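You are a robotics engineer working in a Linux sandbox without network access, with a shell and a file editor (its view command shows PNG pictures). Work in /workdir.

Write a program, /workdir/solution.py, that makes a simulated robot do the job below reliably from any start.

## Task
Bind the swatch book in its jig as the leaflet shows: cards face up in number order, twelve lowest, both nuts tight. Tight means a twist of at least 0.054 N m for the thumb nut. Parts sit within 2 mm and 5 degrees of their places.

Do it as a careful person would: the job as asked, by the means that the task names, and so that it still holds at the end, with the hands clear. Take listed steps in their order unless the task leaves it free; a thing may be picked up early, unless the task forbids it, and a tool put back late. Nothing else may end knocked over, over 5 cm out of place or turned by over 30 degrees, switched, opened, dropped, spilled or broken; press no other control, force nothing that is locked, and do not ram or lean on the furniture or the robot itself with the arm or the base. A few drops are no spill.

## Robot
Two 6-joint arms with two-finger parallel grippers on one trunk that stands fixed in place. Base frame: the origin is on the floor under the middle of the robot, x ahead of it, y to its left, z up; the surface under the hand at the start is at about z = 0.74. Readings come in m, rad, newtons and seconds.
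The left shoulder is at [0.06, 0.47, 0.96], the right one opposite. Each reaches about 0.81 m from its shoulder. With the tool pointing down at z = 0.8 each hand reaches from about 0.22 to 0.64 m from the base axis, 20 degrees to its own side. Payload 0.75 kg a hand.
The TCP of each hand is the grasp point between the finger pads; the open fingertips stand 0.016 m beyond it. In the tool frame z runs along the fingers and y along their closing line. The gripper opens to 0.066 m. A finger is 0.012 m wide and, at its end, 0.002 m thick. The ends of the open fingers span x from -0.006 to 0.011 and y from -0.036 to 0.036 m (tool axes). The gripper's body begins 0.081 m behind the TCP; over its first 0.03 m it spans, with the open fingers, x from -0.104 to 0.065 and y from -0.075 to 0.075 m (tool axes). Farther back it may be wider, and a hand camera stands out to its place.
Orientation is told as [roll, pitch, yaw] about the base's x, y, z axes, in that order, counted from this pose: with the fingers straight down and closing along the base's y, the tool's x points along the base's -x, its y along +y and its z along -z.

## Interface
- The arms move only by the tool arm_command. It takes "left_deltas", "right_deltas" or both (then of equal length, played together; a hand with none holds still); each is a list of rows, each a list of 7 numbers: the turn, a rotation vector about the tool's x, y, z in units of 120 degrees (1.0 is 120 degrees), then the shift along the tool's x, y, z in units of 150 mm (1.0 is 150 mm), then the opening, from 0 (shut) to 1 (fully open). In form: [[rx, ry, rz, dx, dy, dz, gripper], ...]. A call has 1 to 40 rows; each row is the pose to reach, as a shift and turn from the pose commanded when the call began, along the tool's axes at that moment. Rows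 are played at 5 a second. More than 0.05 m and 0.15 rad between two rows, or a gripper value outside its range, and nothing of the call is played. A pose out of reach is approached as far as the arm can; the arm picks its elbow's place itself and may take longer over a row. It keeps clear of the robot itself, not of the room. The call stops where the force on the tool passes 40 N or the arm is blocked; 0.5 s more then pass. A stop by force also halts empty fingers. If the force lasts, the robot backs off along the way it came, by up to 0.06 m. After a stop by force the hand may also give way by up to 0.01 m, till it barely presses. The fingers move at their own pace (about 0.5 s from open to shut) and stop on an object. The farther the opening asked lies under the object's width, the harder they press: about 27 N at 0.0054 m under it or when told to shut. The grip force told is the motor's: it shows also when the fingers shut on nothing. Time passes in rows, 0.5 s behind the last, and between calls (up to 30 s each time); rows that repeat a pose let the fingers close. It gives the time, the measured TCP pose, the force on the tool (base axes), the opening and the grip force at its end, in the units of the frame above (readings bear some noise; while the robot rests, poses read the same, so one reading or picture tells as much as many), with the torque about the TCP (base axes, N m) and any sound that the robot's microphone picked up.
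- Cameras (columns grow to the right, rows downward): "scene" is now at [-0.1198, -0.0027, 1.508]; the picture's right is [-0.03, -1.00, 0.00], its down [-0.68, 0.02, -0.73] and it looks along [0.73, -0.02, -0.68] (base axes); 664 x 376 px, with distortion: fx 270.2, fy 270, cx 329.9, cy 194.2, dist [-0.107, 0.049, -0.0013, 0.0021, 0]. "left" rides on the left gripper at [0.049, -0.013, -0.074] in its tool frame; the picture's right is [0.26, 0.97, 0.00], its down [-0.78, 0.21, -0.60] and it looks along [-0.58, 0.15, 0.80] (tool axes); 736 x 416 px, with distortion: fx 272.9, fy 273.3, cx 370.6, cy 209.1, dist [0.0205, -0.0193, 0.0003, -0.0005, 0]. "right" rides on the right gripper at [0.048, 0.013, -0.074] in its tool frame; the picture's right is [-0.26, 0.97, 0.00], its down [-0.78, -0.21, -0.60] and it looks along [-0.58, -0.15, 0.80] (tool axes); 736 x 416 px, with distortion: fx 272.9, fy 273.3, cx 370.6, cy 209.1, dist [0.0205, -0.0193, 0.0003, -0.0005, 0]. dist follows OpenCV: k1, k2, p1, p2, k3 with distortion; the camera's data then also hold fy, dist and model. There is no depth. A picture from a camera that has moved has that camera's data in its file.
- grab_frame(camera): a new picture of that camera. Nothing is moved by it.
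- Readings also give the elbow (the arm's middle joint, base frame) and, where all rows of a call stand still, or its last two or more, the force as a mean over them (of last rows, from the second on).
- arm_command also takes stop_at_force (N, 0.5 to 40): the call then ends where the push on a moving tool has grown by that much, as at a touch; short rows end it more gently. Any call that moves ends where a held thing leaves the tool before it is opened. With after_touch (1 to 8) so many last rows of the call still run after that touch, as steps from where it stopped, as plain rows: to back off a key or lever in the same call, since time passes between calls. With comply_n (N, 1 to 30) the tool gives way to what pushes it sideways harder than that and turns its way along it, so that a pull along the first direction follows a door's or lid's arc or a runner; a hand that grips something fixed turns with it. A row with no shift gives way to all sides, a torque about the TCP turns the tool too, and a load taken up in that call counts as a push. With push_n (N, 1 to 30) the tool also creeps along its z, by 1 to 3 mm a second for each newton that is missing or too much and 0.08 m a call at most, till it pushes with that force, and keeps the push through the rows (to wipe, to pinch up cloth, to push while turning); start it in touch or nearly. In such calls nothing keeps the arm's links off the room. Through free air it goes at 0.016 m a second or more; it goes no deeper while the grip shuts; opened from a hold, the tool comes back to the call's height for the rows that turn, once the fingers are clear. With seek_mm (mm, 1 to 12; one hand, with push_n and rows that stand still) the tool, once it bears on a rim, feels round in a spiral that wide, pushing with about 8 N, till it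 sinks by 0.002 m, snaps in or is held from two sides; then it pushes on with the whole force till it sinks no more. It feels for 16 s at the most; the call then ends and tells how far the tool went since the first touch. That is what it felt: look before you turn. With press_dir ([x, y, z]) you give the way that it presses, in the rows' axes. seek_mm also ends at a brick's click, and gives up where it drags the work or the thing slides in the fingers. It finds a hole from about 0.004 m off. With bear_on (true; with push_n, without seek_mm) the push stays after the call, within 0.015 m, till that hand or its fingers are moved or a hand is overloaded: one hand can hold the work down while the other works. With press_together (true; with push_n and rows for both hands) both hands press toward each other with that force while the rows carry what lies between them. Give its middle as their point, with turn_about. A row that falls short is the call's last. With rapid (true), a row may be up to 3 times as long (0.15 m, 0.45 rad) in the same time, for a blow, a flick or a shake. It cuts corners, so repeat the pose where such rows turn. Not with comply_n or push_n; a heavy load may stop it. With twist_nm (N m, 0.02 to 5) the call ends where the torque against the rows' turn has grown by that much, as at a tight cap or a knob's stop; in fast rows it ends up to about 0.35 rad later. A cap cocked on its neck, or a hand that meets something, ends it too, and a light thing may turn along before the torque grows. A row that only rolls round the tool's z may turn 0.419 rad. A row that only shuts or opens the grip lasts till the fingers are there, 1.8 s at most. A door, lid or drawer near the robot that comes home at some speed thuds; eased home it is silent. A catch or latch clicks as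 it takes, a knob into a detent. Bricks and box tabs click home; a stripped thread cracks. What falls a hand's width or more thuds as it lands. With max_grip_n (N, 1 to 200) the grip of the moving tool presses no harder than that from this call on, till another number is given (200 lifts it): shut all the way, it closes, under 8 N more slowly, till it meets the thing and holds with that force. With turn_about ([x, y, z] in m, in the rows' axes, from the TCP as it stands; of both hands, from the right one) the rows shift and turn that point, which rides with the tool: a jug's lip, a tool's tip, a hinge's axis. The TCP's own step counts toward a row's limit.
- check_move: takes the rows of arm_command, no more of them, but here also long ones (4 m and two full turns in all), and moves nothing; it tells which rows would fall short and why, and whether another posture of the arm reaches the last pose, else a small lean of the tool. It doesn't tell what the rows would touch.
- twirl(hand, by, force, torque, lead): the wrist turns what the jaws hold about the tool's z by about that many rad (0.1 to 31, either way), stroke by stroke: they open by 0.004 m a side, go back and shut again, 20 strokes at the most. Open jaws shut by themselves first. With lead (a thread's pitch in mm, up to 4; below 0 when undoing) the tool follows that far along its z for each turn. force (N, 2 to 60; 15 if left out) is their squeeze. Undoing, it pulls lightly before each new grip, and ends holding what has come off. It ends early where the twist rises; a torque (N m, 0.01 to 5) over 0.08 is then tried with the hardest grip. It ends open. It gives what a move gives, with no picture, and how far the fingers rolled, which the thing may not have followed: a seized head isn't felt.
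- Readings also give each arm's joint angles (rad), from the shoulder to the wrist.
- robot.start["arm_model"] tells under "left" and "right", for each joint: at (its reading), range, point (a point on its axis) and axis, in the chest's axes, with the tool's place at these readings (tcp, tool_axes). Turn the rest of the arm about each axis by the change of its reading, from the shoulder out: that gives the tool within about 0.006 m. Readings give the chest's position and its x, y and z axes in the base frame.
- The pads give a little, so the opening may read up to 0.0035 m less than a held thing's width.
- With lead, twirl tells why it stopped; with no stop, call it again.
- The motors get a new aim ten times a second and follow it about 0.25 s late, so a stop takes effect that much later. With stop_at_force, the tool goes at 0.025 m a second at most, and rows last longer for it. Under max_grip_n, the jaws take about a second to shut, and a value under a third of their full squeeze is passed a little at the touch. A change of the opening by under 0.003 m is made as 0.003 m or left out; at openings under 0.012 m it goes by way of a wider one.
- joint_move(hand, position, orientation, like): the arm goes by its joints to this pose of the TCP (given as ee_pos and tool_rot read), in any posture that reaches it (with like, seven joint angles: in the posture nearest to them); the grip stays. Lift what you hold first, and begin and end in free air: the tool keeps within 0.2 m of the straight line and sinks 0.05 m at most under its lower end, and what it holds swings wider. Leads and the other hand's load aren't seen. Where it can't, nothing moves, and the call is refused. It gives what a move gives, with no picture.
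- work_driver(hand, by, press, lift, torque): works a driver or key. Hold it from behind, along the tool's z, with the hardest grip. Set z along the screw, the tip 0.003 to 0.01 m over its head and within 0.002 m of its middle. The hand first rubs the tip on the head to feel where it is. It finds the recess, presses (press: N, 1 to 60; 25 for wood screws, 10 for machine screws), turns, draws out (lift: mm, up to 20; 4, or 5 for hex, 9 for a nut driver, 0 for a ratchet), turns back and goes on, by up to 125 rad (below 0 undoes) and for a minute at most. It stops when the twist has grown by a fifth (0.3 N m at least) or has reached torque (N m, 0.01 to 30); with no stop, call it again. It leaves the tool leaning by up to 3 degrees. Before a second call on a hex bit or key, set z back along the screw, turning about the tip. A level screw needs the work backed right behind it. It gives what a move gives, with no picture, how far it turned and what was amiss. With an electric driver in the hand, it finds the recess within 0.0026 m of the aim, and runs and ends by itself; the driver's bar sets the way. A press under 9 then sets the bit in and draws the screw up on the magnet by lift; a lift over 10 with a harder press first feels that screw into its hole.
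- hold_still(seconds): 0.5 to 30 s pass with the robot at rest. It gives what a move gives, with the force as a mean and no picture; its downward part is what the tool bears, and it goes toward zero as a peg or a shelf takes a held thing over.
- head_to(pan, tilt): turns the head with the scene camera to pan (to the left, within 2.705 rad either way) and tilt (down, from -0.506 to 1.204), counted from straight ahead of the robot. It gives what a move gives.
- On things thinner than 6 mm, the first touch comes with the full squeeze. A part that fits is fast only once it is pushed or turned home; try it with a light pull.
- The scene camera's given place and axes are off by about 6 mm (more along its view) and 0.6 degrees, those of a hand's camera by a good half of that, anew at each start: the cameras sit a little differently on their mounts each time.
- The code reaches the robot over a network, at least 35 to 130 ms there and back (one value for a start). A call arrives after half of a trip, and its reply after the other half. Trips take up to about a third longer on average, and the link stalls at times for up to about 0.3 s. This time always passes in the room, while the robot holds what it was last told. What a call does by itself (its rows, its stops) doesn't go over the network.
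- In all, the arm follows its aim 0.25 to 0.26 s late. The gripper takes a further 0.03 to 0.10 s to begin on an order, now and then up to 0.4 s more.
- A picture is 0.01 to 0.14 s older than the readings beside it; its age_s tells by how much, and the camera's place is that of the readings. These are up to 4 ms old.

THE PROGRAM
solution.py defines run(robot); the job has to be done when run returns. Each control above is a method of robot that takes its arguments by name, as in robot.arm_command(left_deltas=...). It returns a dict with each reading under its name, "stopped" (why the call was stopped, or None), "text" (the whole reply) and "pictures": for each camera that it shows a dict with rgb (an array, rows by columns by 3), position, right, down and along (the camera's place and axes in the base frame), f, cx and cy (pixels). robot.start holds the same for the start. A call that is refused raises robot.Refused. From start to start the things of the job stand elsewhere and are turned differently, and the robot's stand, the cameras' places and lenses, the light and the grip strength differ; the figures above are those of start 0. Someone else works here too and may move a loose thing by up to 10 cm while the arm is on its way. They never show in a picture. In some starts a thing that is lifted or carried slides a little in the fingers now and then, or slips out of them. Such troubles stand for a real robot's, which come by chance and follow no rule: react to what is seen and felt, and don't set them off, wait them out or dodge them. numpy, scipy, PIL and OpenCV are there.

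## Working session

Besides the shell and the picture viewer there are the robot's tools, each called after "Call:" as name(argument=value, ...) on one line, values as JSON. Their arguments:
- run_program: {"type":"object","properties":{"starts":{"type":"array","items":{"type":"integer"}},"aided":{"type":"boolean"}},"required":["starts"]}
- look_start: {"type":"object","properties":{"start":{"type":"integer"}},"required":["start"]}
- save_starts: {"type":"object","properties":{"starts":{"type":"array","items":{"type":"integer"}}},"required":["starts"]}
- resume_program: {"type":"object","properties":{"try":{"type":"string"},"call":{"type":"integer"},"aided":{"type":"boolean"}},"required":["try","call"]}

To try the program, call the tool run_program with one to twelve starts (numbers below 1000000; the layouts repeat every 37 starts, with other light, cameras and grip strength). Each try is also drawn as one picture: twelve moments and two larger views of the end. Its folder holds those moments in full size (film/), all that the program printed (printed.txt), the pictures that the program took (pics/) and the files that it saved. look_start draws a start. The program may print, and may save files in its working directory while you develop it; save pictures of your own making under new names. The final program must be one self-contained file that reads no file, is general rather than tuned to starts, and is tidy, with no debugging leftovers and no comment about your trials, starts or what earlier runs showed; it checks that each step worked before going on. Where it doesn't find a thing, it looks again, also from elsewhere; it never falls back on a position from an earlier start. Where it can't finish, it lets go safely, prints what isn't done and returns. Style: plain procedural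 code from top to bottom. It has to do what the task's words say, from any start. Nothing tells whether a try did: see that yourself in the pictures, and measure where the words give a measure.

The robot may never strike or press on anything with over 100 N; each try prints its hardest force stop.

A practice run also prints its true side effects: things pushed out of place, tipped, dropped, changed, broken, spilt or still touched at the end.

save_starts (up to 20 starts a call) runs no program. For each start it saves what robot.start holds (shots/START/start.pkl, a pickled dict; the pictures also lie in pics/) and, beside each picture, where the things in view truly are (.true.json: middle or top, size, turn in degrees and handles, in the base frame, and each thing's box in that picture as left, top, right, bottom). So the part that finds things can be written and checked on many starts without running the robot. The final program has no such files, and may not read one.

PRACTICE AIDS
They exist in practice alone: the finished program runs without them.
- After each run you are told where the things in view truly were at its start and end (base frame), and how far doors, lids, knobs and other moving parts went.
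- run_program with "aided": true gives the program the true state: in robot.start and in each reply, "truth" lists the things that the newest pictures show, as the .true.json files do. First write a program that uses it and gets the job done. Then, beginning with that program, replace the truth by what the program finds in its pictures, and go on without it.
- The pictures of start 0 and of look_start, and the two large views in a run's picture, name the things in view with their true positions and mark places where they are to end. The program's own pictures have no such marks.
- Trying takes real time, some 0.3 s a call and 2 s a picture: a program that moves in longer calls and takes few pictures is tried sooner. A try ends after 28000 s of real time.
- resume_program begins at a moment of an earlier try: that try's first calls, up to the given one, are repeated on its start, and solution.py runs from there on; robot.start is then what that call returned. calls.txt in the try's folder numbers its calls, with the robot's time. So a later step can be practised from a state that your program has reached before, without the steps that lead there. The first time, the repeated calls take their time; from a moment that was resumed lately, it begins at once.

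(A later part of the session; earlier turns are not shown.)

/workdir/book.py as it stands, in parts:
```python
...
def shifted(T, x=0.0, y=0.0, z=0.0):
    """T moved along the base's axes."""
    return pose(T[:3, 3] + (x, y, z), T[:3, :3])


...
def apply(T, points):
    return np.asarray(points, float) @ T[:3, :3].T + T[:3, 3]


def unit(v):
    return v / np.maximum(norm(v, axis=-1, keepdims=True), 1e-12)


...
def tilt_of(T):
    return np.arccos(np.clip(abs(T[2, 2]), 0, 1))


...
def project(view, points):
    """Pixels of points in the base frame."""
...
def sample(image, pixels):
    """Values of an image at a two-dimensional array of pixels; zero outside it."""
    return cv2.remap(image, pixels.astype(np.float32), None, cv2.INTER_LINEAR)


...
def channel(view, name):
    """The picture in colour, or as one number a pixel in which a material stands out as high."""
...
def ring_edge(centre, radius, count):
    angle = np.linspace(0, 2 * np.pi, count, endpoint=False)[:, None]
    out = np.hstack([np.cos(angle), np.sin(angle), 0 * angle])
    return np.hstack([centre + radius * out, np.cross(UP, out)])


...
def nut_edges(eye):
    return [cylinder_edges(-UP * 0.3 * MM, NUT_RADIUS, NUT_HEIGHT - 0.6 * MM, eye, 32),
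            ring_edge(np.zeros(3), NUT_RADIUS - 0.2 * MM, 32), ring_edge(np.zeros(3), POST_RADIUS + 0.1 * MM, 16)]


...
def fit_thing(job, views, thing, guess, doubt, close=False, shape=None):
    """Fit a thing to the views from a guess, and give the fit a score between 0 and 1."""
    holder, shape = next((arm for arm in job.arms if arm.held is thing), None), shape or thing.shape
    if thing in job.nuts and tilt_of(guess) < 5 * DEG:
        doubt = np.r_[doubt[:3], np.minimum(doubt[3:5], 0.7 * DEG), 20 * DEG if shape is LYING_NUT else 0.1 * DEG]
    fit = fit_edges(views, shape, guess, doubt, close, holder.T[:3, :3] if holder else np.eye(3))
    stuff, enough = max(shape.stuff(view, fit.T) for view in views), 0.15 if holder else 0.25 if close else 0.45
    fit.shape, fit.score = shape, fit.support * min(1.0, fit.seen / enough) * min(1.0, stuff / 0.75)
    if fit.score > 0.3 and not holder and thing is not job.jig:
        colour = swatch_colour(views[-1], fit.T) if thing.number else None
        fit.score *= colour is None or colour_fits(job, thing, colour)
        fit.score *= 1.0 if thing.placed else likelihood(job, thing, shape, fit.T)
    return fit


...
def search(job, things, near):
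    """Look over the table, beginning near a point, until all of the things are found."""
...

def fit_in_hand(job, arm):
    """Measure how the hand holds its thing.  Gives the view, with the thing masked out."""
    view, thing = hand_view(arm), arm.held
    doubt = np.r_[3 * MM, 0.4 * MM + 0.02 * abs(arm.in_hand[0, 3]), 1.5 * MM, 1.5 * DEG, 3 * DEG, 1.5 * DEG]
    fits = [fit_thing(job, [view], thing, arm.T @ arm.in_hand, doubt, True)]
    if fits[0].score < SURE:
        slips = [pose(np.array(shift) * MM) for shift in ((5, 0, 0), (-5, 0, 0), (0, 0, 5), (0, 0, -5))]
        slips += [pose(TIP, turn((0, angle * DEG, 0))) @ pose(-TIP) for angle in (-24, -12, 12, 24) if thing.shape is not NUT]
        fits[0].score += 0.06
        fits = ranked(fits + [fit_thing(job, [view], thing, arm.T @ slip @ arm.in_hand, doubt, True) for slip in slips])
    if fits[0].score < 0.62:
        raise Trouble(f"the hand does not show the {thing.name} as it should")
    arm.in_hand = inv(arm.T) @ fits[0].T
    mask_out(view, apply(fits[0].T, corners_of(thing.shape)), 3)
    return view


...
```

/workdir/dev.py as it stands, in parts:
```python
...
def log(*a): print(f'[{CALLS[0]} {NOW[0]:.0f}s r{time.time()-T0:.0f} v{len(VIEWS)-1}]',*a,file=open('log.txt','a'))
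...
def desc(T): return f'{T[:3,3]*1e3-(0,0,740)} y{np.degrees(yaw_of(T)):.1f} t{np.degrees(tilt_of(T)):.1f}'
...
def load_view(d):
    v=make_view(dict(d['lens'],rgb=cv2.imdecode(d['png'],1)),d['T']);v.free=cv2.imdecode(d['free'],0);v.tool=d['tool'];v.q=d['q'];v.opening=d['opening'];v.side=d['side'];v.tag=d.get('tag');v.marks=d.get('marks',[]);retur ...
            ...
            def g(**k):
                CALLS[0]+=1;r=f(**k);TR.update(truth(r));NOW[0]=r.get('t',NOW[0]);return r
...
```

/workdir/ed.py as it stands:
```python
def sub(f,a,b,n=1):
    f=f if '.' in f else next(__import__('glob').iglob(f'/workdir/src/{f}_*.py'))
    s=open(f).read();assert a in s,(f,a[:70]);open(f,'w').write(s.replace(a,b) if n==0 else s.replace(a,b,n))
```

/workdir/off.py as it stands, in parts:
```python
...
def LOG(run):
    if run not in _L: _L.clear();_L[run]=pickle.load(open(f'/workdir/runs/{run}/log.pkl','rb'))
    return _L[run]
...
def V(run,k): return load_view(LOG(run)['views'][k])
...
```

```bash
cd /workdir; cat l.sh; cat off.py; cat show.py | head -40; for s in 61; do grep -n "TROUBLE\|FAILED\|FOUND\|CHECKPOINT" runs/032_start$s/log.txt | cut -c1-150 | head -50; done
```

```text
# l.sh RUN [from] [count]
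grep -v '^ ' runs/$1/log.txt | grep -vE 'settle|lower|rollback' | sed 's/  */ /g; s/ r[0-9]* v/ v/' | cut -c1-${W:-170} | tail -n +${2:-1} | head -${3:-60}
# offline replay helpers
from show import *
import dev
dev.log=lambda *a:None
_L={}
def LOG(run):
    if run not in _L: _L.clear();_L[run]=pickle.load(open(f'/workdir/runs/{run}/log.pkl','rb'))
    return _L[run]
def job_at(run,call):
    L=LOG(run);c=max([k for k in L['ck'] if k<=call] or [min(L['ck'])]);job=restore(None,run,c);job.by={t.name:t for t in job.things};return job
def V(run,k): return load_view(LOG(run)['views'][k])
def replay(job,run,ks,f,*a):
    vs=[V(run,k) for k in ks];it=iter(vs);VIEWS.append(dict(marks=[]))
    book.travel=lambda *a:None;book.hand_view=lambda arm:next(it)
    return f(job,*a),vs
# show.py run cols scale idx...   (views from log.pkl, with mask outline and fits); env CROP=x0,y0,x1,y1
from dev import *
import os
def outline(v,sc=1):
    im=cv2.resize(v.rgb.astype(np.uint8),None,fx=sc,fy=sc,interpolation=cv2.INTER_AREA if sc<1 else cv2.INTER_CUBIC)
    for s,T in getattr(v,'marks',[])*(not os.environ.get('PLAIN')):
        shape=SH[s] if isinstance(s,str) else (posts_shape if s<.041 else barred_posts_shape)(HOLES,s)
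        for e in shape.edges(apply(inv(T),v.T[:3,3])):
            for u in project(v,apply(T,e[:,:3])): cv2.circle(im,tuple(((u+.5)*sc-.5).round().astype(int)),int(sc>=1),(0,255,0) if isinstance(s,str) else (255,0,255),-1)
    return im
def grid(ims,cols,out):
    H=max(i.shape[0] for i in ims);W=max(i.shape[1] for i in ims);M=np.zeros(((len(ims)+cols-1)//cols*H,cols*W,3),np.uint8)
    for k,i in enumerate(ims): M[k//cols*H:k//cols*H+i.shape[0],k%cols*W:k%cols*W+i.shape[1]]=i
    cv2.imwrite(out,M[...,::-1])
if __name__=='__main__':
    L=pickle.load(open(f'runs/{sys.argv[1]}/log.pkl','rb'));cols=int(sys.argv[2]);sc=float(sys.argv[3]);ims=[]
    idx=[]
    for a in sys.argv[4:]: idx+=list(range(*map(int,a.split(':')))) if ':' in a else [int(a)]
    for k in idx:
        v=load_view(L['views'][k]);im=outline(v,sc)
        if os.environ.get('CROP'): a,b,c,d=(int(int(x)*sc) for x in os.environ['CROP'].split(','));im=im[b:d,a:c].copy()
        cv2.putText(im,f'{k} {v.side} {v.tag}',(4,im.shape[0]-6),0,.5,(255,0,255),1);ims.append(im)
    grid(ims,cols,'pics/m.png')
15:[129 262s r263 v61] CHECKPOINT found real 263s
16:[129 262s r263 v61] FOUND back cover [ 568.49 -343.94   12.7 ] y-141.7 t5.9  true [ 575. -342.   37.] y-142.0 t6
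17:[129 262s r263 v61] FOUND spine bar [565.05 -91.61   7.03] y167.4 t6.6  true [572. -94.   5.] y-13.0 t7
18:[129 262s r263 v61] FOUND first nut [ 218.98 -351.04   11.23] y0.0 t0.0 
19:[129 262s r263 v61] FOUND second nut [ 260.03 -451.06   11.03] y-0.0 t0.1 
20:[129 262s r263 v61] CHECKPOINT drawn real 263s
32:[149 292s r292 v66] CHECKPOINT back cover real 292s
36:[157 311s r315 v67] TROUBLE the fingers have missed the spine bar; trying again
37:[157 311s r315 v67] CHECKPOINT upset real 315s
41:[173 346s r344 v73] TROUBLE there is no way to take the spine bar; trying again
42:[173 346s r344 v73] CHECKPOINT upset real 344s
46:[189 383s r374 v79] TROUBLE there is no way to take the spine bar; trying again
47:[189 383s r374 v79] CHECKPOINT upset real 374s
51:[205 420s r403 v85] FAILED there is no way to take the spine bar
57:[216 439s r417 v87] TROUBLE the hand does not show the first nut as it should; trying again
58:[216 439s r417 v87] CHECKPOINT upset real 417s
71:[255 500s r468 v97] CHECKPOINT first nut real 468s
77:[266 514s r480 v99] TROUBLE the hand does not show the second nut as it should; trying again
78:[266 514s r480 v99] CHECKPOINT upset real 480s
91:[304 574s r532 v109] CHECKPOINT second nut real 532s
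```

```bash
cd /workdir; sed -n '21,36p;52,91p' runs/032_start61/log.txt | sed 's/  */ /g; s/ r[0-9]* v/ v/' | cut -c1-140; python show.py 032_start61 3 0.6 65 66 67 87 96 99
```

```text
[129 262s v61] TAKE back cover right cost3.2 lean25 at [59.07 0. 19.11] w41 o63
[131 266s v62] sight back cover True s0.82/0.84/1.00 [ 568.22 -344.24 12.41] y-141.7 t6.1 d [-0.27 -0.3 -0.29] true [ 575. -342. 37.] y-142.
[134 271s v62] lower 1 [-1.64 0.08 -1.57]
[137 274s v63] inhand s0.85/0.79/0.47 d [-0.63 -0.27 -0.13] [-0.29 -0.44 -0.03] open 39.7 F17.1
[139 281s v64] inhand s0.81/0.75/0.47 d [-0.23 0.04 0.15] [-0.13 0.34 0.09] open 39.7 F17.4
[139 281s v64] sight jig True s1.00/1.00/0.34 [426.79 12.25 18.27] y90.3 t0.2 d [-0.82 2.28 -0.01] true [435. 10. 17.] y90.0 t0 
[143 286s v64] settle 1 calls [ 0.57 -0.12 -0.21]
[144 288s v64] lower 1 [ 0.17 -1.06 -1.34]
[145 288s v65] inhand s0.90/0.90/0.47 d [ 0.45 -0.1 -0.41] [ 0.06 -2.13 -0.46] open 39.7 F17.3
[146 289s v65] lower 1 [ 1.16 -0.13 0.28]
[149 292s v66] sight back cover True s0.88/0.88/0.93 [428.1 12.04 30.76] y90.2 t0.7 d [ 1.37 -0.22 -0.52] true [435. 11. 55.] y90.0 t0 
[149 292s v66] CHECKPOINT back cover real 292s
[149 292s v66] TAKE spine bar right cost6.0 lean40 at [ 0. 10. -1.98] w18 o32
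[151 302s v67] sight spine bar True s0.85/0.88/1.00 [564.9 -90.66 6.9 ] y167.6 t6.5 d [-0.16 0.95 -0.14] true [572. -94. 5.] y-13.0 t7 
[156 310s v67] lower 1 [-0.47 -0.22 0.46]
[157 311s v67] TROUBLE the fingers have missed the spine bar; trying again
[207 426s v85] TAKE first nut right cost0.8 lean20 at [-0.88 -0.32 -5.55] w14 o28
[209 430s v86] sight first nut True s0.96/0.96/1.00 [ 218.43 -351.18 11.24] y0.0 t0.0 d [-0.55 -0.14 0. ] 
[212 434s v86] settle 2 calls [0.31 0.17 0.5 ]
[213 436s v86] lower 1 [0.54 1.08 0.29]
[216 439s v87] inhand s0.61/0.80/0.53 d [0. 0. 0.] [0. 0. 0.] open 14.1 F15.8
[216 439s v87] TROUBLE the hand does not show the first nut as it should; trying again
[216 439s v87] CHECKPOINT upset real 417s
[220 446s v87] lower 1 [ 0.35 1.34 -0.31]
[227 459s v89] close back cover 0.00 s0.00/0.23/0.97 [0.43 0.01 0.77] true [571. -92. 60.] y76.0 t100
[231 467s v91] close back cover 0.00 s0.14/0.24/0.76 [0.43 0.01 0.77] true [571. -92. 60.] y76.0 t100
[236 477s v93] close first nut 1.00 s1.00/1.00/1.00 [ 263.8 -358.21 16.55] y0.2 t0.4 
[236 477s v93] TAKE first nut right cost0.2 lean10 at [-0.75 -0.63 -6.51] w14 o28
[238 480s v94] sight first nut True s0.87/0.87/1.00 [ 263.6 -357.82 16.39] y0.2 t0.4 d [-0.2 0.39 -0.16] 
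[242 485s v94] settle 3 calls [-0.36 -0.72 -0.27]
[243 487s v94] lower 1 [-0.54 -0.1 0.39]
[246 490s v95] inhand s0.88/0.88/0.48 d [-2.33 -0.34 4.51] [0.06 0.05 0. ] open 14.1 F13.2
[248 492s v96] inhand s0.87/0.87/0.48 d [-0.07 -0.12 0.04] [0.04 0.05 0. ] open 14.1 F13.0
[252 497s v96] lower 2 [ 0.12 -0.09 -0.14]
[255 500s v97] sight first nut True s0.92/0.92/1.00 [ 310. -276.86 15.74] y0.1 t0.0 d [-1.06 -1.15 -0.26] 
[255 500s v97] CHECKPOINT first nut real 468s
[255 500s v97] TAKE second nut right cost0.3 lean10 at [-0.98 0. -6.51] w14 o28
[257 504s v98] sight second nut True s0.88/0.88/1.00 [ 259.69 -450.69 10.92] y-0.0 t0.1 d [-0.35 0.38 -0.11] 
[261 509s v98] settle 3 calls [ 0.44 0.52 -0.06]
[263 512s v98] lower 2 [-0.04 1.28 0.43]
[266 514s v99] inhand s0.59/0.79/0.50 d [0. 0. 0.] [0. 0. 0.] open 14.3 F12.8
[266 514s v99] TROUBLE the hand does not show the second nut as it should; trying again
[266 514s v99] CHECKPOINT upset real 480s
[271 523s v99] lower 2 [ 0.56 0.44 -0.1 ]
[278 535s v101] close back cover 0.00 s0.00/0.23/0.97 [0.43 0.01 0.77] true [571. -92. 60.] y76.0 t100
[282 543s v103] close back cover 0.00 s0.16/0.26/0.76 [0.43 0.01 0.77] true [571. -92. 60.] y76.0 t100
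[287 552s v105] close second nut 0.98 s0.98/0.98/1.00 [ 263.11 -387.32 16.99] y0.1 t0.3 
[287 552s v105] TAKE second nut right cost0.2 lean10 at [-0.75 -0.63 -6.51] w14 o28
[289 556s v106] sight second nut True s0.89/0.89/1.00 [ 262.93 -387.21 16.85] y0.1 t0.4 d [-0.18 0.11 -0.14] 
[292 560s v106] settle 2 calls [-0.35 -0.38 -0.51]
[293 562s v106] lower 1 [-0.11 0.33 -0.38]
[296 565s v107] inhand s0.93/0.93/0.49 d [-1.92 -0.34 4.57] [0.03 0.04 0. ] open 14.1 F12.9
[298 567s v108] inhand s0.87/0.81/0.50 d [-0.1 -0.09 0.46] [0.05 0.01 0. ] open 14.1 F12.7
[301 572s v108] lower 1 [ 0.47 -0.37 -0.67]
[304 574s v109] sight second nut True s0.93/0.93/1.00 [ 309.43 -305.28 15.78] y0.3 t0.0 d [-0.88 -0.89 -0.22] 
[304 574s v109] CHECKPOINT second nut real 532s
```

View /workdir/pics/m.png

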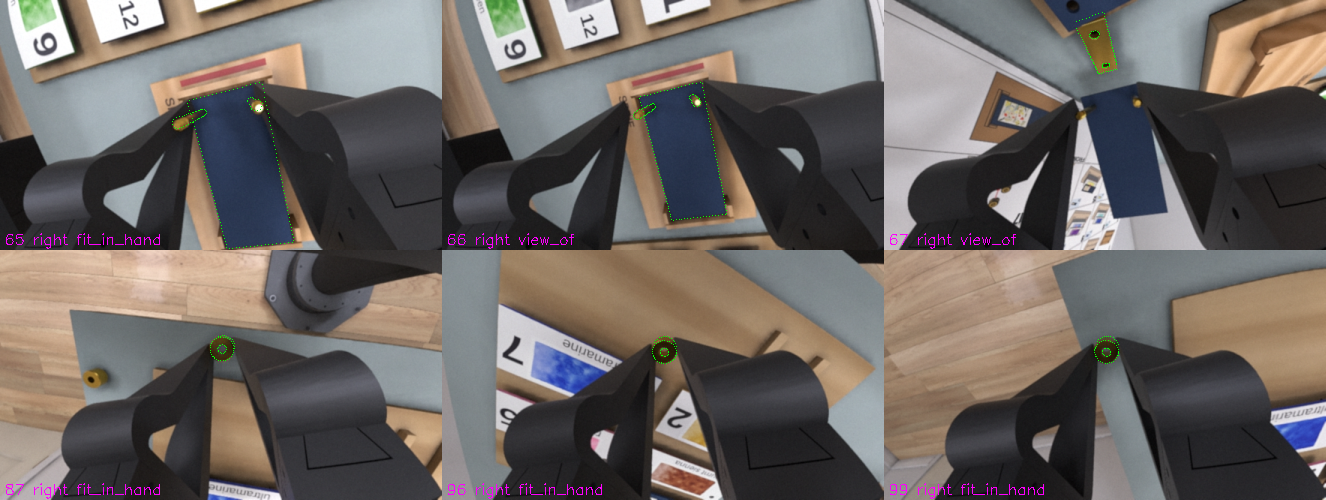

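```bash
cd /workdir; cat nz.py; grep -h "inhand" runs/03[012]_*/log.txt | grep "open 1[345]" | sed 's/  */ /g; s/ r[0-9]* v/ v/' | cut -c1-90 | awk '{print}' | head -70
```

```text
# nz.py run r scale idx... : zoom on the last mark of each view (top row plain, below with marks)
from show import *
L=pickle.load(open(f'runs/{sys.argv[1]}/log.pkl','rb'));r=int(sys.argv[2]);sc=float(sys.argv[3]);A=[];B=[]
for k in map(int,sys.argv[4:]):
    v=load_view(L['views'][k]);T=v.marks[-1][1] if v.marks else L['views'][k+1]['marks'][-1][1]
    if v.marks and not isinstance(v.marks[-1][0],str): T=T@pose((.054,0,.047))
    u=project(v,T[:3,3]).round().astype(int);u=np.clip(u,r,(736-r,416-r));a,b=((u-r)*sc).astype(int);n=int(2*r*sc)
    A.append(cv2.resize(v.rgb.astype(np.uint8),None,fx=sc,fy=sc,interpolation=cv2.INTER_CUBIC)[b:b+n,a:a+n].copy());B.append(outline(v,sc)[b:b+n,a:a+n].copy());cv2.putText(A[-1],str(k),(2,14),0,.5,(255,0,255),1)
grid(A+B*(not os.environ.get('PLAIN')),int(os.environ.get('COLS',len(A))),'pics/m.png')
[774 1149s v6] inhand s0.89/0.89/0.54 d [-0.2 -0.14 5.24] [-0.01 0.13 0. ] open 14.2 F14.4
[776 1154s v7] inhand s0.99/0.99/0.54 d [-0.24 -0.11 0.48] [ 0.03 0.11 -0.01] open 14.0 F1
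[795 1181s v10] inhand s0.85/0.85/0.31 d [-0.28 0.06 -0.31] [-0. 0.02 -0. ] open 14.2 F14.
[797 1189s v11] inhand s0.83/0.77/0.31 d [-0.09 0.05 0.09] [ 0. 0.02 -0. ] open 14.2 F15.4
[809 1202s v12] inhand s0.96/0.96/0.28 d [-1.02 0.1 -0.46] [ 0.03 -0.1 -0. ] open 14.2 F14
[813 1206s v13] inhand s0.96/0.96/0.33 d [ 0.33 0.13 -0.33] [ 0. -0.07 -0. ] open 14.2 F14
[774 1150s v6] inhand s0.84/0.78/0.44 d [ 0.3 -0.03 0.21] [-0.02 0.12 0. ] open 14.2 F12.6
[776 1155s v7] inhand s0.88/0.88/0.44 d [-0.22 -0.04 0.31] [-0.03 0.16 0. ] open 14.2 F13.
[813 1214s v17] inhand s0.87/0.87/0.30 d [ 0.07 -0.07 5.31] [ 0.01 -0.02 0. ] open 13.8 F1
[815 1221s v18] inhand s0.85/0.85/0.30 d [-0.04 -0. 0.04] [0.02 0.01 0. ] open 13.8 F14.4
[825 1233s v19] inhand s0.92/0.92/0.30 d [-1.13 0.03 0.12] [ 0.05 -0. 0. ] open 13.9 F14.5
[829 1237s v20] inhand s0.91/0.91/0.31 d [0.05 0.05 0.16] [ 0.03 -0. 0. ] open 13.9 F14.0
[938 1378s v30] inhand s0.98/0.98/0.51 d [-0.54 0.1 0.4 ] [ 0.01 -0.02 0. ] open 14.2 F14.
[941 1389s v31] inhand s0.93/0.98/0.51 d [ 0.07 -0.02 0.12] [0.01 0.01 0. ] open 14.2 F14.
[995 1484s v46] inhand s0.88/0.88/0.28 d [0.2 0.01 0.23] [ 0.01 0.01 -0. ] open 14.2 F14.4
[997 1491s v47] inhand s0.78/0.72/0.28 d [ 0.05 0.07 -0.07] [-0. 0.03 0. ] open 14.2 F14.9
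[1011 1506s v48] inhand s0.96/0.96/0.28 d [-0.14 0.25 -0.85] [ 0. -0.05 -0. ] open 14.0 F1
[1015 1510s v49] inhand s0.96/0.96/0.29 d [ 0.2 0.1 -0.2] [ 0.01 -0.08 -0. ] open 14.0 F14
[307 599s v122] inhand s0.87/0.87/0.30 d [-1.6 0.02 0.14] [-0.03 0.12 0. ] open 14.4 F12.3
[309 603s v123] inhand s0.89/0.89/0.30 d [-0.11 -0.03 0.23] [-0.03 0.12 0. ] open 14.4 F12
[329 628s v127] inhand s0.84/0.84/0.27 d [-1.1 0. 0.25] [-0.01 -0.09 -0. ] open 14.1 F12.7
[331 631s v128] inhand s0.94/0.94/0.28 d [-0.14 -0.03 0.45] [-0.02 -0.01 0. ] open 14.1 F1
[157 282s v60] inhand s0.88/0.82/0.42 d [-0.74 0.03 -0.03] [ 0.01 0. -0. ] open 14.1 F12.9
[159 284s v61] inhand s0.68/0.62/0.42 d [ 0.25 0.01 -0.03] [ 0. -0.06 -0. ] open 14.1 F12.
[3799 8328s v1737] inhand s0.54/0.81/0.48 d [0. 0. 0.] [0. 0. 0.] open 14.3 F12.6
[3825 8378s v1745] inhand s0.37/0.74/0.49 d [0. 0. 0.] [0. 0. 0.] open 14.2 F14.3
[227 410s v77] inhand s0.89/0.89/0.48 d [-0.81 -0.13 0.17] [ 0.04 -0.05 -0. ] open 14.1 F1
[229 412s v78] inhand s0.92/0.92/0.47 d [-0.23 0.1 1.02] [-0.01 0.09 -0. ] open 14.1 F14.3
[383 712s v114] inhand s0.73/0.67/0.53 d [-0.54 -0. -0.42] [ 0.01 -0.06 -0. ] open 14.1 F1
[385 715s v115] inhand s0.88/0.82/0.52 d [-1.01 -0.15 0.44] [ 0.06 -0.01 0. ] open 14.1 F1
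[404 739s v119] inhand s0.88/0.88/0.43 d [-1.45 -0.01 0.64] [-0.02 0.06 0. ] open 14.1 F15
[406 740s v120] inhand s0.86/0.86/0.43 d [-0.15 -0.08 0.2 ] [0.01 0.07 0. ] open 14.1 F14.
[223 440s v81] inhand s0.82/0.76/0.46 d [-0.38 -0.05 0.28] [-0.02 0.04 -0. ] open 14.0 F13
[225 443s v82] inhand s0.93/0.93/0.49 d [-2.69 -0.26 4.14] [ 0.08 -0.03 0. ] open 14.0 F12
[243 467s v85] inhand s0.89/0.83/0.48 d [-0.58 0.05 0.69] [-0. 0.07 -0. ] open 14.3 F12.0
[245 470s v86] inhand s0.78/0.78/0.51 d [-2.42 -0.24 4.13] [0.05 0.02 0. ] open 14.3 F12.4
[3839 7263s v1768] inhand s0.78/0.72/0.38 d [-0.27 0.1 0.39] [-0.01 -0. -0. ] open 14.4 F1
[3841 7266s v1769] inhand s0.91/0.91/0.38 d [-0.24 -0.07 0.61] [0.02 0.03 0. ] open 14.4 F
[3857 7285s v1772] inhand s0.75/0.84/0.36 d [-0.6 0.02 0.16] [0.03 0.02 0. ] open 14.0 F13
[3859 7287s v1773] inhand s0.87/0.81/0.36 d [-0.07 0. 0.19] [ 0.02 -0.01 0. ] open 14.0 F1
[136 283s v61] inhand s0.97/0.97/0.38 d [-0.88 0.08 0.67] [-0.03 0.01 -0. ] open 14.3 F12.
[138 286s v62] inhand s0.91/0.91/0.40 d [-0.27 0.01 0.61] [-0.02 0.06 0. ] open 14.3 F13.2
[360 695s v125] inhand s0.74/0.80/0.44 d [-1.94 -0.16 4.32] [0.04 0.01 0. ] open 14.3 F12.
[362 698s v126] inhand s0.90/0.84/0.45 d [ 0.32 -0.15 -0.09] [0.04 0.02 0. ] open 14.3 F12
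[424 795s v135] inhand s0.92/0.92/0.37 d [-1.02 0.04 0.65] [-0.03 0.08 0. ] open 14.0 F13.
[426 796s v136] inhand s0.89/0.89/0.37 d [-0.27 -0.06 0.45] [-0.02 0.04 0. ] open 14.0 F12
[443 818s v140] inhand s0.94/0.94/0.46 d [-0.26 -0.05 0.38] [ 0.03 -0.01 0. ] open 14.0 F1
[445 819s v141] inhand s0.89/0.89/0.45 d [-0.21 -0.05 0.19] [0.04 0.05 0. ] open 14.0 F12.
[216 439s v87] inhand s0.61/0.80/0.53 d [0. 0. 0.] [0. 0. 0.] open 14.1 F15.8
[246 490s v95] inhand s0.88/0.88/0.48 d [-2.33 -0.34 4.51] [0.06 0.05 0. ] open 14.1 F13.2
[248 492s v96] inhand s0.87/0.87/0.48 d [-0.07 -0.12 0.04] [0.04 0.05 0. ] open 14.1 F13.0
[266 514s v99] inhand s0.59/0.79/0.50 d [0. 0. 0.] [0. 0. 0.] open 14.3 F12.8
[296 565s v107] inhand s0.93/0.93/0.49 d [-1.92 -0.34 4.57] [0.03 0.04 0. ] open 14.1 F12.
[298 567s v108] inhand s0.87/0.81/0.50 d [-0.1 -0.09 0.46] [0.05 0.01 0. ] open 14.1 F12.7
```

```bash
cd /workdir; CROP=320,115,420,215 python show.py 032_start61 4 3 87 95 96 99 107 108; cp pics/m.png pics/a.png;  PLAIN=1 CROP=320,115,420,215 python show.py 032_start61 6 2.5 87 95 96 99 107 108; cp pics/m.png pics/b.png; CROP=320,115,420,215 python show.py 032_start61 6 2.5 87 95 96 99 107 108; python -c "
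import cv2,numpy as np
a=cv2.imread('pics/b.png');b=cv2.imread('pics/m.png');a=(255*(a/255.)**.55).astype(np.uint8);cv2.imwrite('pics/m.png',np.vstack([a,b]))"
```

```text
(no output)
```

View /workdir/pics/m.png

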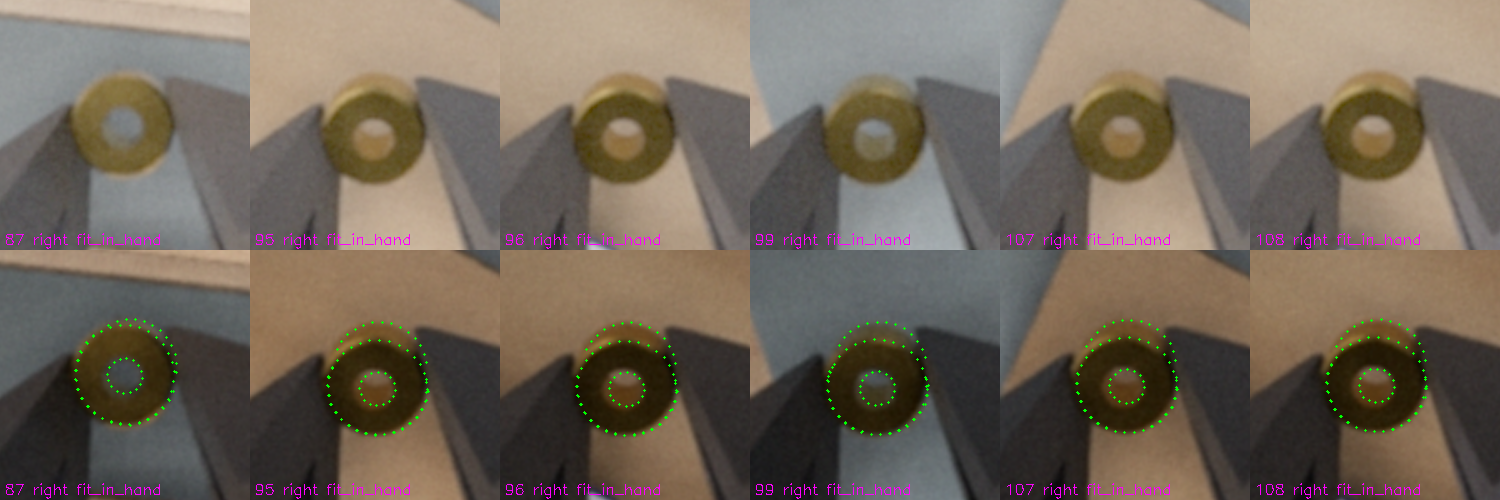

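```bash
cd /workdir; cat > nr.py <<'E'
from off import *
import re,glob
DATA=[]
for run in sorted(glob.glob('runs/03[012]_*')):
    run=run[5:]
    if not os.path.exists(f'runs/{run}/log.pkl'): continue
    lines=open(f'runs/{run}/log.txt').read().split('\n');L=None
    for i,l in enumerate(lines):
        if 'inhand' in l and re.search(r'open 1[345]',l) and 'lower' in lines[i-1] and ('settle' in lines[i-2]) and any('TAKE' in x for x in lines[i-5:i]):
            k=int(re.search(r' v(\d+)\]',l)[1]);d=np.array(re.search(r' d \[(.*?)\]',l)[1].split(),float)*1e-3
            if not d.any(): continue
            v=V(run,k);H=inv(v.tool)@v.marks[-1][1]
            if v.marks[-1][0]!='NUT': continue
            DATA.append((run,k,LOG(run)['views'][k],shifted(H,*-d),H))
pickle.dump(DATA,open('nr.pkl','wb'))
E
python nr.py; cat > nr2.py <<'E'
from off import *
for run,k,d,H0,H in pickle.load(open('nr.pkl','rb')):
    v=load_view(d);eye=apply(inv(v.tool),v.T[:3,3]);ray=H[:3,3]-eye;G=shifted(H,*ray*(H0[2,3]-H[2,3])/ray[2]);T=v.tool@G
    out=[]
    ring=ring_edge(np.zeros(3),1.0,48)[:,:3];near=ring@unit(apply(inv(T),v.T[:3,3])*(1,1,0))
    for sel,lo,hi in((near>.5,6,8.5),(near<-.5,6,8.5),(abs(near)<2,1.8,3.8)):
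        rs=np.arange(lo,hi,.1)*1e-3;px=project(v,apply(T,ring[sel][:,None]*rs[:,None]));p=sample(channel(v,'colour'),px);g=norm(p[:,2:]-p[:,:-2],axis=2).mean(0)
        out.append(rs[1:-1][g.argmax()]*1e3)
    print(run,k,'H0',H0[:3,3]*1e3,'dx',(G-H0)[:2,3]*1e3,'near/far/hole',np.array(out),f'tilt {tilt_of(H0)/DEG:.0f}')
E
python nr2.py
```

```text
030_start27 6 H0 [3.64 0.   9.88] dx [2.76 0.72] near/far/hole [6.4 6.2 2.6] tilt 20
030_start27 10 H0 [ 0.17 -0.    8.45] dx [-0.47  0.12] near/far/hole [8.1 6.9 2.6] tilt 0
031_start27 6 H0 [1.67 0.   8.83] dx [0.43 0.01] near/far/hole [6.6 6.5 2.6] tilt 20
031_start27 17 H0 [-0.72 -0.    5.41] dx [ 3.28 -1.14] near/far/hole [6.9 6.3 2.4] tilt 0
031_start27 30 H0 [ 5.98  0.   10.13] dx [-0.31  0.17] near/far/hole [6.9 7.  2.8] tilt 25
031_start27 46 H0 [-1.11  0.    7.71] dx [ 0.34 -0.04] near/far/hole [8.1 6.8 2.4] tilt 0
032_start41 122 H0 [ 0.04 -0.    9.35] dx [-1.52  0.05] near/far/hole [7.1 7.  2.7] tilt 25
032_start41 127 H0 [0.59 0.   6.27] dx [-0.95  0.05] near/far/hole [7.3 6.6 2.7] tilt 0
032_start45 60 H0 [ 1.68 -0.    7.7 ] dx [-0.76  0.03] near/far/hole [6.7 7.1 2.8] tilt 0
032_start47 77 H0 [ 2.61 -0.   11.41] dx [-0.71 -0.1 ] near/far/hole [7.1 7.2 2.6] tilt 0
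032_start47 114 H0 [ 5.84 -0.   12.82] dx [-0.75 -0.07] near/far/hole [6.5 7.3 2.6] tilt 0
032_start47 119 H0 [3.61 0.   7.86] dx [-1.08  0.1 ] near/far/hole [6.9 7.1 2.6] tilt 0
032_start54 81 H0 [ 3.46 -0.    8.49] dx [-0.21 -0.01] near/far/hole [7.2 7.1 2.8] tilt 10
032_start54 85 H0 [ 2.35 -0.    8.4 ] dx [-0.16  0.14] near/far/hole [7.  7.  2.9] tilt 5
032_start56 1768 H0 [3.46 0.   7.33] dx [-0.07  0.17] near/far/hole [6.8 6.7 2.9] tilt 10
032_start56 1772 H0 [2.4  0.   8.77] dx [-0.52  0.05] near/far/hole [6.9 7.2 3.3] tilt 5
032_start58 61 H0 [ 1.63 -0.    6.82] dx [-0.49  0.19] near/far/hole [7.  6.6 2.5] tilt 0
032_start58 125 H0 [ 1.71 -0.    7.69] dx [0.48 0.5 ] near/far/hole [6.7 6.9 3. ] tilt 5
032_start58 135 H0 [ 1.39 -0.    7.89] dx [-0.64  0.14] near/far/hole [7.  7.1 2.5] tilt 0
032_start58 140 H0 [ 3.42 -0.    8.97] dx [-0.06  0.01] near/far/hole [7.  6.9 2.9] tilt 10
032_start61 95 H0 [ 4.49 -0.    8.71] dx [0.06 0.29] near/far/hole [6.7 6.9 2.8] tilt 10
032_start61 107 H0 [ 4.39 -0.    8.85] dx [0.48 0.3 ] near/far/hole [6.7 6.9 2.7] tilt 10
```

```bash
cd /workdir; python - <<'E'
from ed import sub
sub('d','''ring_edge(np.zeros(3), NUT_RADIUS - 0.2 * MM, 32), ring_edge(np.zeros(3), POST_RADIUS + 0.1 * MM, 16)]''','''ring_edge(np.zeros(3), NUT_RADIUS - 0.5 * MM, 32), ring_edge(np.zeros(3), POST_RADIUS + 0.2 * MM, 16)]''')
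sub('f','''    stuff, enough = max(shape.stuff(view, fit.T) for view in views), 0.15 if holder else 0.25 if close else 0.45
''','''    stuff = 1.0 if holder else max(shape.stuff(view, fit.T) for view in views)
    enough = 0.15 if holder else 0.25 if close else 0.45
''')
sub('h','''def fit_in_hand(job, arm):''','''def nut_in_hand(arm, seen):
    """One picture hardly tells how far off a nut is: it has kept its height in the fingers or has slid straight down."""
    ray = seen[:3, 3] - arm.mount[:3, 3]
    level = shifted(seen, *ray * (arm.in_hand[2, 3] - seen[2, 3]) / ray[2])
    across = level[0, 3] - arm.in_hand[0, 3]
    return shifted(level, *-ray * across / ray[0]) if across > 1.3 * MM else level


def fit_in_hand(job, arm):''')
sub('h','''    arm.in_hand = inv(arm.T) @ fits[0].T
''','''    seen = inv(arm.T) @ fits[0].T
    arm.in_hand = nut_in_hand(arm, seen) if thing.shape is NUT else seen
''')
E
for s in 54 58; do grep -n -B4 -A3 "does not lie in its place" runs/032_start$s/log.txt | sed 's/  */ /g; s/ r[0-9]* v/ v/' | cut -c1-170; done
```

```text
24-[111 223s v48] lower 1 [0.23 0.26 0.36]
25-[112 223s v49] inhand s0.91/0.91/0.44 d [ 0.14 0.12 -0.78] [-0.41 -0.65 -0.13] open 39.5 F22.2
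26-[114 225s v49] lower 2 [-0.93 0.85 -1.46]
27-[117 228s v50] sight back cover True s0.89/0.89/0.94 [393.47 3.57 32.82] y89.3 t1.7 d [ 0.05 -0.34 1.09] true [385. 10. 56.] y90.0 t2 
28:[117 228s v50] TROUBLE the back cover does not lie in its place; trying again
29-[117 228s v50] CHECKPOINT upset real 234s
30-[124 244s v52] close jig 0.00 s0.46/0.46/0.82 [0.39 0. 0.76] true [385. 10. 17.] y90.0 t0
31-[128 252s v54] close jig 0.00 s0.46/0.49/0.42 [0.39 0. 0.76] true [385. 10. 17.] y90.0 t0
49-[208 401s v74] lower 1 [-0.44 0.12 -0.17]
50-[209 401s v75] inhand s0.93/0.93/0.35 d [ 0.32 -0.14 -0.2 ] [-0.32 0.32 -0.09] open 39.5 F19.2
51-[210 402s v75] lower 1 [-0.68 0.19 0.68]
52-[213 405s v76] sight back cover True s0.88/0.88/0.90 [431.7 16.73 32.34] y92.0 t1.7 d [-0.19 0.49 1.02] true [437. 13. 56.] y92.0 t1 
53:[213 405s v76] TROUBLE the back cover does not lie in its place; trying again
54-[213 405s v76] CHECKPOINT upset real 398s
55-[220 420s v78] close jig 1.00 s1.00/1.00/0.80 [437.78 13.27 18.27] y91.8 t0.1 true [437. 13. 17.] y92.0 t0
56-[224 428s v80] close back cover 0.97 s0.97/0.97/0.93 [437.56 12.84 32.64] y91.7 t1.4 true [437. 13. 56.] y92.0 t1
```

```bash
cd /workdir; sed -n '14,48p' runs/032_start54/log.txt | sed 's/  */ /g; s/ r[0-9]* v/ v/' | cut -c1-150; CROP=120,0,620,416 python show.py 032_start54 4 0.75 48 49 50 51 52 53 54 55
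```

```text
[95 193s v45] FOUND first nut [ 255.6 -463.33 10.19] y0.0 t0.0 
[95 193s v45] FOUND second nut [267.31 -12.92 10.54] y-0.0 t0.0 
[95 193s v45] CHECKPOINT drawn real 202s
[95 193s v45] TAKE back cover right cost4.5 lean30 at [60. 0. 27.96] w41 o63
[97 202s v46] sight back cover True s0.84/0.86/0.93 [ 531.23 -337.2 12.74] y98.9 t20.0 d [-0.85 0.48 -0.57] true [ 536. -329. 36.] y100.0 t20 
[101 208s v46] lower 1 [0.57 0.87 0.44]
[104 211s v47] inhand s0.96/0.96/0.47 d [-0.29 -0.54 -0.48] [-0.43 -0.28 0.13] open 39.5 F21.5
[106 215s v48] inhand s0.94/0.94/0.49 d [ 0.02 -0.27 0.22] [-0.01 -0.08 0.03] open 39.5 F22.3
[106 215s v48] sight jig True s0.97/0.97/0.54 [393.44 3.92 18.73] y89.2 t0.1 d [ -3.98 -15.11 1.23] true [385. 10. 17.] y90.0 t0 
[110 221s v48] settle 1 calls [-0.48 -0.26 0.83]
[111 223s v48] lower 1 [0.23 0.26 0.36]
[112 223s v49] inhand s0.91/0.91/0.44 d [ 0.14 0.12 -0.78] [-0.41 -0.65 -0.13] open 39.5 F22.2
[114 225s v49] lower 2 [-0.93 0.85 -1.46]
[117 228s v50] sight back cover True s0.89/0.89/0.94 [393.47 3.57 32.82] y89.3 t1.7 d [ 0.05 -0.34 1.09] true [385. 10. 56.] y90.0 t2 
[117 228s v50] TROUBLE the back cover does not lie in its place; trying again
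[117 228s v50] CHECKPOINT upset real 234s
[124 244s v52] close jig 0.00 s0.46/0.46/0.82 [0.39 0. 0.76] true [385. 10. 17.] y90.0 t0
[128 252s v54] close jig 0.00 s0.46/0.49/0.42 [0.39 0. 0.76] true [385. 10. 17.] y90.0 t0
[132 260s v56] close back cover 0.89 s0.89/0.89/0.92 [397.49 17.43 32.06] y90.9 t2.1 true [385. 10. 56.] y90.0 t2
[132 260s v56] TAKE back cover left cost0.1 lean0 at [54. 0. 16.] w41 o63
[134 266s v57] sight back cover True s0.90/0.90/1.00 [397.81 16.46 31.81] y91.2 t1.8 d [ 0.32 -0.97 -0.25] true [385. 10. 56.] y90.0 t2 
[139 272s v57] lower 1 [ 0.01 1.51 -1.89]
[142 275s v58] inhand s0.84/0.78/0.48 d [ 0.02 -0.35 0.14] [-0.02 -0.2 0.55] open 39.5 F22.0
[144 277s v59] inhand s0.82/0.76/0.49 d [-0.27 0.17 0.45] [-0.09 0.11 -0.17] open 39.5 F22.2
[144 277s v59] sight jig True s0.92/0.92/0.63 [398.2 17.82 17.72] y91.0 t0.2 d [ 4.76 13.9 -1.01] true [385. 10. 17.] y90.0 t0 
[150 285s v59] settle 3 calls [ 0.11 -0.47 -0.19]
[152 288s v59] lower 2 [-0.2 -0.51 -1.65]
[153 288s v60] inhand s0.71/0.65/0.49 d [-0.43 -0.21 -0.01] [-0.25 0.08 -0.15] open 39.5 F22.4
[154 289s v60] lower 1 [-0.11 0.04 -0.25]
[157 292s v61] sight back cover True s0.86/0.83/0.97 [398.17 18.5 30.15] y91.0 t0.3 d [-0.08 0.69 -0.57] true [385. 11. 55.] y90.0 t0 
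[157 292s v61] CHECKPOINT back cover real 287s
[157 292s v61] TROUBLE there is no way to take the left board; trying again
[157 292s v61] CHECKPOINT upset real 294s
[163 305s v63] close back cover 0.96 s0.96/0.96/0.95 [398.1 19.33 30.15] y91.1 t0.0 true [385. 11. 55.] y90.0 t0
[167 314s v65] close card 3 1.00 s1.00/1.00/0.96 [236.41 367.16 16.71] y96.0 t0.1 true [230. 362. 15.] y95.0 t0
```

View /workdir/pics/m.png

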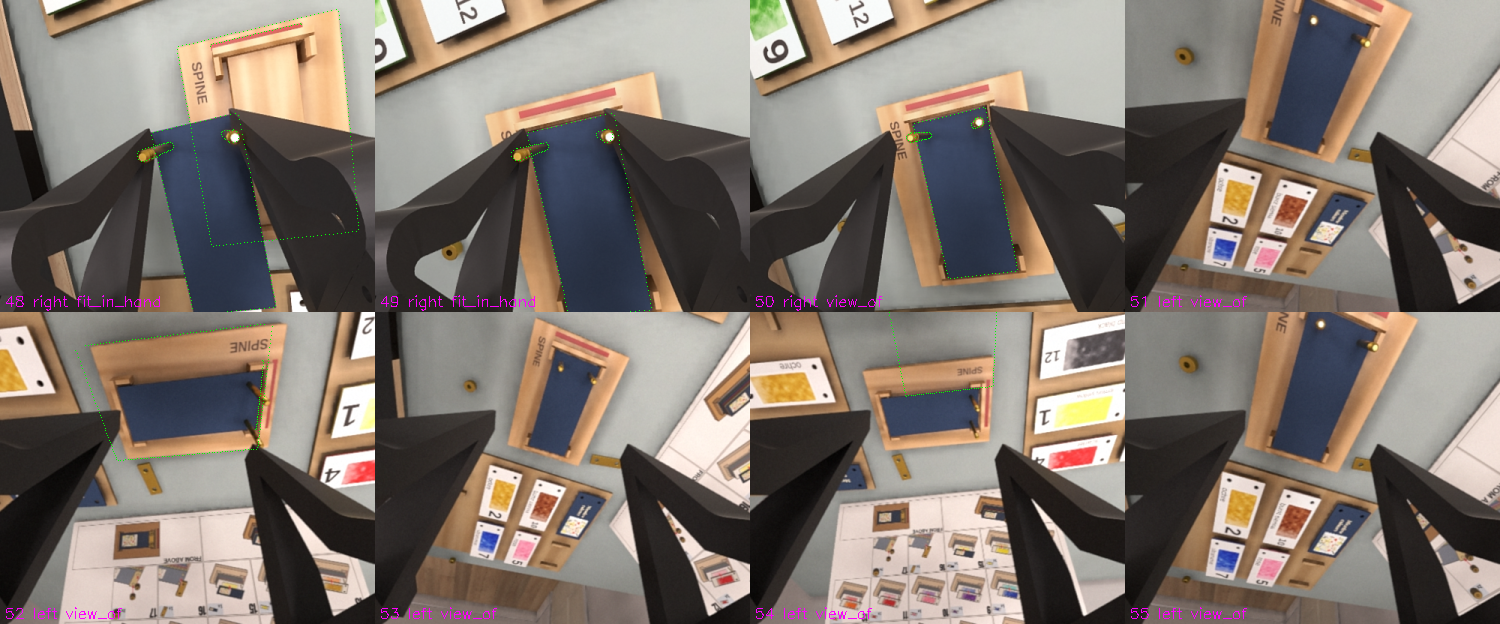

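```bash
cd /workdir; for r in runs/032_* runs/025_* runs/017_*; do echo -n "$r: "; grep "sight jig" $r/log.txt | head -1 | sed 's/  */ /g; s/.* d \[/[/' | cut -c1-30 | tr '\n' ' '; grep "posts True" $r/log.txt | sed 's/.* d \[//; s/\].*//' | awk '{d=sqrt($1*$1+$2*$2); if(d>m)m=d} END{print "max post jump",m}'; done; sed -n 1,14p runs/032_start54/log.txt | sed 's/  */ /g; s/ r[0-9]* v/ v/' | cut -c1-150; python - <<'E'
from off import *
for run in ('032_start54','032_start61'):
    L=LOG(run);print([(k,v['side'][0],v['tag'][:8]) for k,v in enumerate(L['views'][:24])])
E
```

```text
runs/032_start41: [ 1.33 -1.54 0.16] true [435.  max post jump 
runs/032_start45: [ 0.2 -0.1 0.53] true [ 330. - max post jump 
runs/032_start47: [-0.13 -0.34 0.46] true [446.  max post jump 
runs/032_start54: [ -3.98 -15.11 1.23] true [385 max post jump 
runs/032_start56: [0.27 0.32 0.47] true [385. -9 max post jump 
runs/032_start58: [-5.98 2.91 -0.06] true [437.  max post jump 
runs/032_start61: [-0.82 2.28 -0.01] true [435.  max post jump 
runs/032_start72: max post jump 
runs/025_start0: [-0.32 -0.36 0.07] true [485.  max post jump 2.12659
runs/025_start1: [-0.06 -8.36 -0.38] true [485. max post jump 2.17463
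runs/025_start10: [0. 0. 0.] true [535. 10. 17.] max post jump 
runs/025_start27: [ 0.69 -6.11 0.81] true [435.  max post jump 3.55574
runs/025_start3: [-0.13 5.1 -0.36] true [435. - max post jump 1.21491
runs/017_start0: [-0.22 -0.3 0.39] true [485. - max post jump 
runs/017_start17: [-0.34 2.49 0.61] true [385. 1 max post jump 
runs/017_start20: [ 0.19 -4.35 -0.26] true [435. max post jump 
runs/017_start27: [ 0.61 -4.87 0.21] true [435.  max post jump 
[52 94s v24] close jig 0.96 s0.98/0.98/0.75 [397.42 19.03 17.5 ] y91.2 t0.3 true [385. 10. 17.] y90.0 t0
[59 108s v27] close back cover 0.87 s0.88/0.94/0.97 [ 532.08 -337.68 13.31] y98.7 t20.0 true [ 536. -329. 36.] y100.0 t20
[63 116s v29] close front cover 0.99 s0.99/0.99/0.98 [ 500.64 -200.62 16.81] y87.3 t1.4 true [ 494. -194. 15.] y88.0 t0
[67 127s v31] close first nut 0.00 s0.59/0.74/1.00 [ 0.49 -0.22 0.77] 
[71 139s v33] close second nut 0.00 s0.61/0.76/1.00 [ 0.49 -0.22 0.77] 
[77 151s v36] close spine bar 0.00 s0.53/0.53/1.00 [ 0.33 -0.2 0.76] true [492. -59. 2.] y-82.0 t0
[81 163s v38] close first nut 0.97 s0.97/0.97/1.00 [ 255.6 -463.33 10.19] y0.0 t0.0 
[85 173s v40] close second nut 0.00 s0.45/0.54/1.00 [ 0.35 -0.19 0.77] 
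[91 185s v43] close spine bar 0.98 s0.98/0.98/1.00 [499.95 -65.82 4.44] y97.4 t0.0 true [492. -59. 2.] y-82.0 t0
[95 193s v45] close second nut 0.97 s0.97/0.97/1.00 [267.31 -12.92 10.54] y-0.0 t0.0 
[95 193s v45] CHECKPOINT found real 202s
[95 193s v45] FOUND back cover [ 532.08 -337.68 13.31] y98.7 t20.0 true [ 536. -329. 36.] y100.0 t20
[95 193s v45] FOUND spine bar [499.95 -65.82 4.44] y97.4 t0.0 true [492. -59. 2.] y-82.0 t0
[95 193s v45] FOUND first nut [ 255.6 -463.33 10.19] y0.0 t0.0 
[(0, 'l', 'sight_fi'), (1, 'r', 'sight_fi'), (2, 'l', 'survey'), (3, 'l', 'survey'), (4, 'l', 'survey'), (5, 'l', 'survey'), (6, 'l', 'survey'), (7, 'l', 'survey'), (8, 'l', 'survey'), (9, 'l', 'survey'), (10, 'l', 'survey'), (11, 'l', 'survey'), (12, 'r', 'survey'), (13, 'r', 'survey'), (14, 'r', 'survey'), (15, 'r', 'survey'), (16, 'r', 'survey'), (17, 'r', 'survey'), (18, 'r', 'survey'), (19, 'r', 'survey'), (20, 'r', 'survey'), (21, 'r', 'survey'), (22, 'l', 'view_of'), (23, 'l', 'view_of')]
[(0, 'l', 'sight_fi'), (1, 'r', 'sight_fi'), (2, 'l', 'survey'), (3, 'l', 'survey'), (4, 'l', 'survey'), (5, 'l', 'survey'), (6, 'l', 'survey'), (7, 'l', 'survey'), (8, 'l', 'survey'), (9, 'l', 'survey'), (10, 'l', 'survey'), (11, 'l', 'survey'), (12, 'r', 'survey'), (13, 'r', 'survey'), (14, 'r', 'survey'), (15, 'r', 'survey'), (16, 'r', 'survey'), (17, 'r', 'survey'), (18, 'r', 'survey'), (19, 'r', 'survey'), (20, 'r', 'survey'), (21, 'r', 'survey'), (22, 'l', 'view_of'), (23, 'l', 'view_of')]
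```

```bash
cd /workdir; python - <<'E'
from off import *
for run,ks in(('032_start54',(48,49,50,56,57)),('032_start58',(74,75,76,78,80))):
    J=None
    for k in ks:
        for s,T in V(run,k).marks:
            if s=='JIG': J=T;print(run,k,'jig',desc(T))
    for k in ks:
        for s,T in V(run,k).marks:
            if s=='BACK': print(k,(apply(inv(V(run,ks[0]).marks[-1][1])@T,BACK.marks)*1e3).round(1).tolist())
E
grep -A12 '"back' runs/032_start54/printed.txt | head -5; python nz.py 032_start54 150 1.6 50 56 57
```

```text
032_start54 48 jig [393.44   3.92  18.73] y89.2 t0.1
48 [[-106.5, 20.1, 43.5], [-109.0, 76.1, 42.8], [23.4, 25.9, 42.6], [20.9, 81.8, 41.9]]
49 [[-65.1, -28.0, 16.7], [-64.9, 28.0, 16.3], [64.9, -28.4, 15.0], [65.0, 27.6, 14.7]]
50 [[-65.3, -28.2, 16.0], [-65.4, 27.8, 16.2], [64.7, -27.9, 12.0], [64.6, 28.1, 12.2]]
56 [[-50.5, -33.8, 15.6], [-52.2, 22.1, 15.9], [79.3, -29.9, 10.7], [77.7, 26.1, 11.1]]
57 [[-51.3, -34.5, 15.2], [-53.3, 21.5, 15.2], [78.5, -29.9, 10.9], [76.6, 26.1, 10.9]]
032_start58 74 jig [431.9   16.25  18.32] y92.0 t0.0
032_start58 78 jig [437.78  13.27  18.27] y91.8 t0.1
74 [[-135.1, 21.4, 50.0], [-135.1, 77.4, 49.0], [-5.1, 21.4, 49.6], [-5.1, 77.4, 48.6]]
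75 [[-64.7, -27.2, 14.1], [-64.6, 28.8, 14.1], [65.3, -27.4, 15.1], [65.4, 28.6, 15.0]]
76 [[-64.5, -27.8, 16.1], [-64.5, 28.2, 15.8], [65.5, -27.8, 12.2], [65.5, 28.2, 12.0]]
80 [[-68.7, -33.3, 15.9], [-68.5, 22.7, 16.0], [61.3, -33.8, 12.7], [61.5, 22.2, 12.7]]
```

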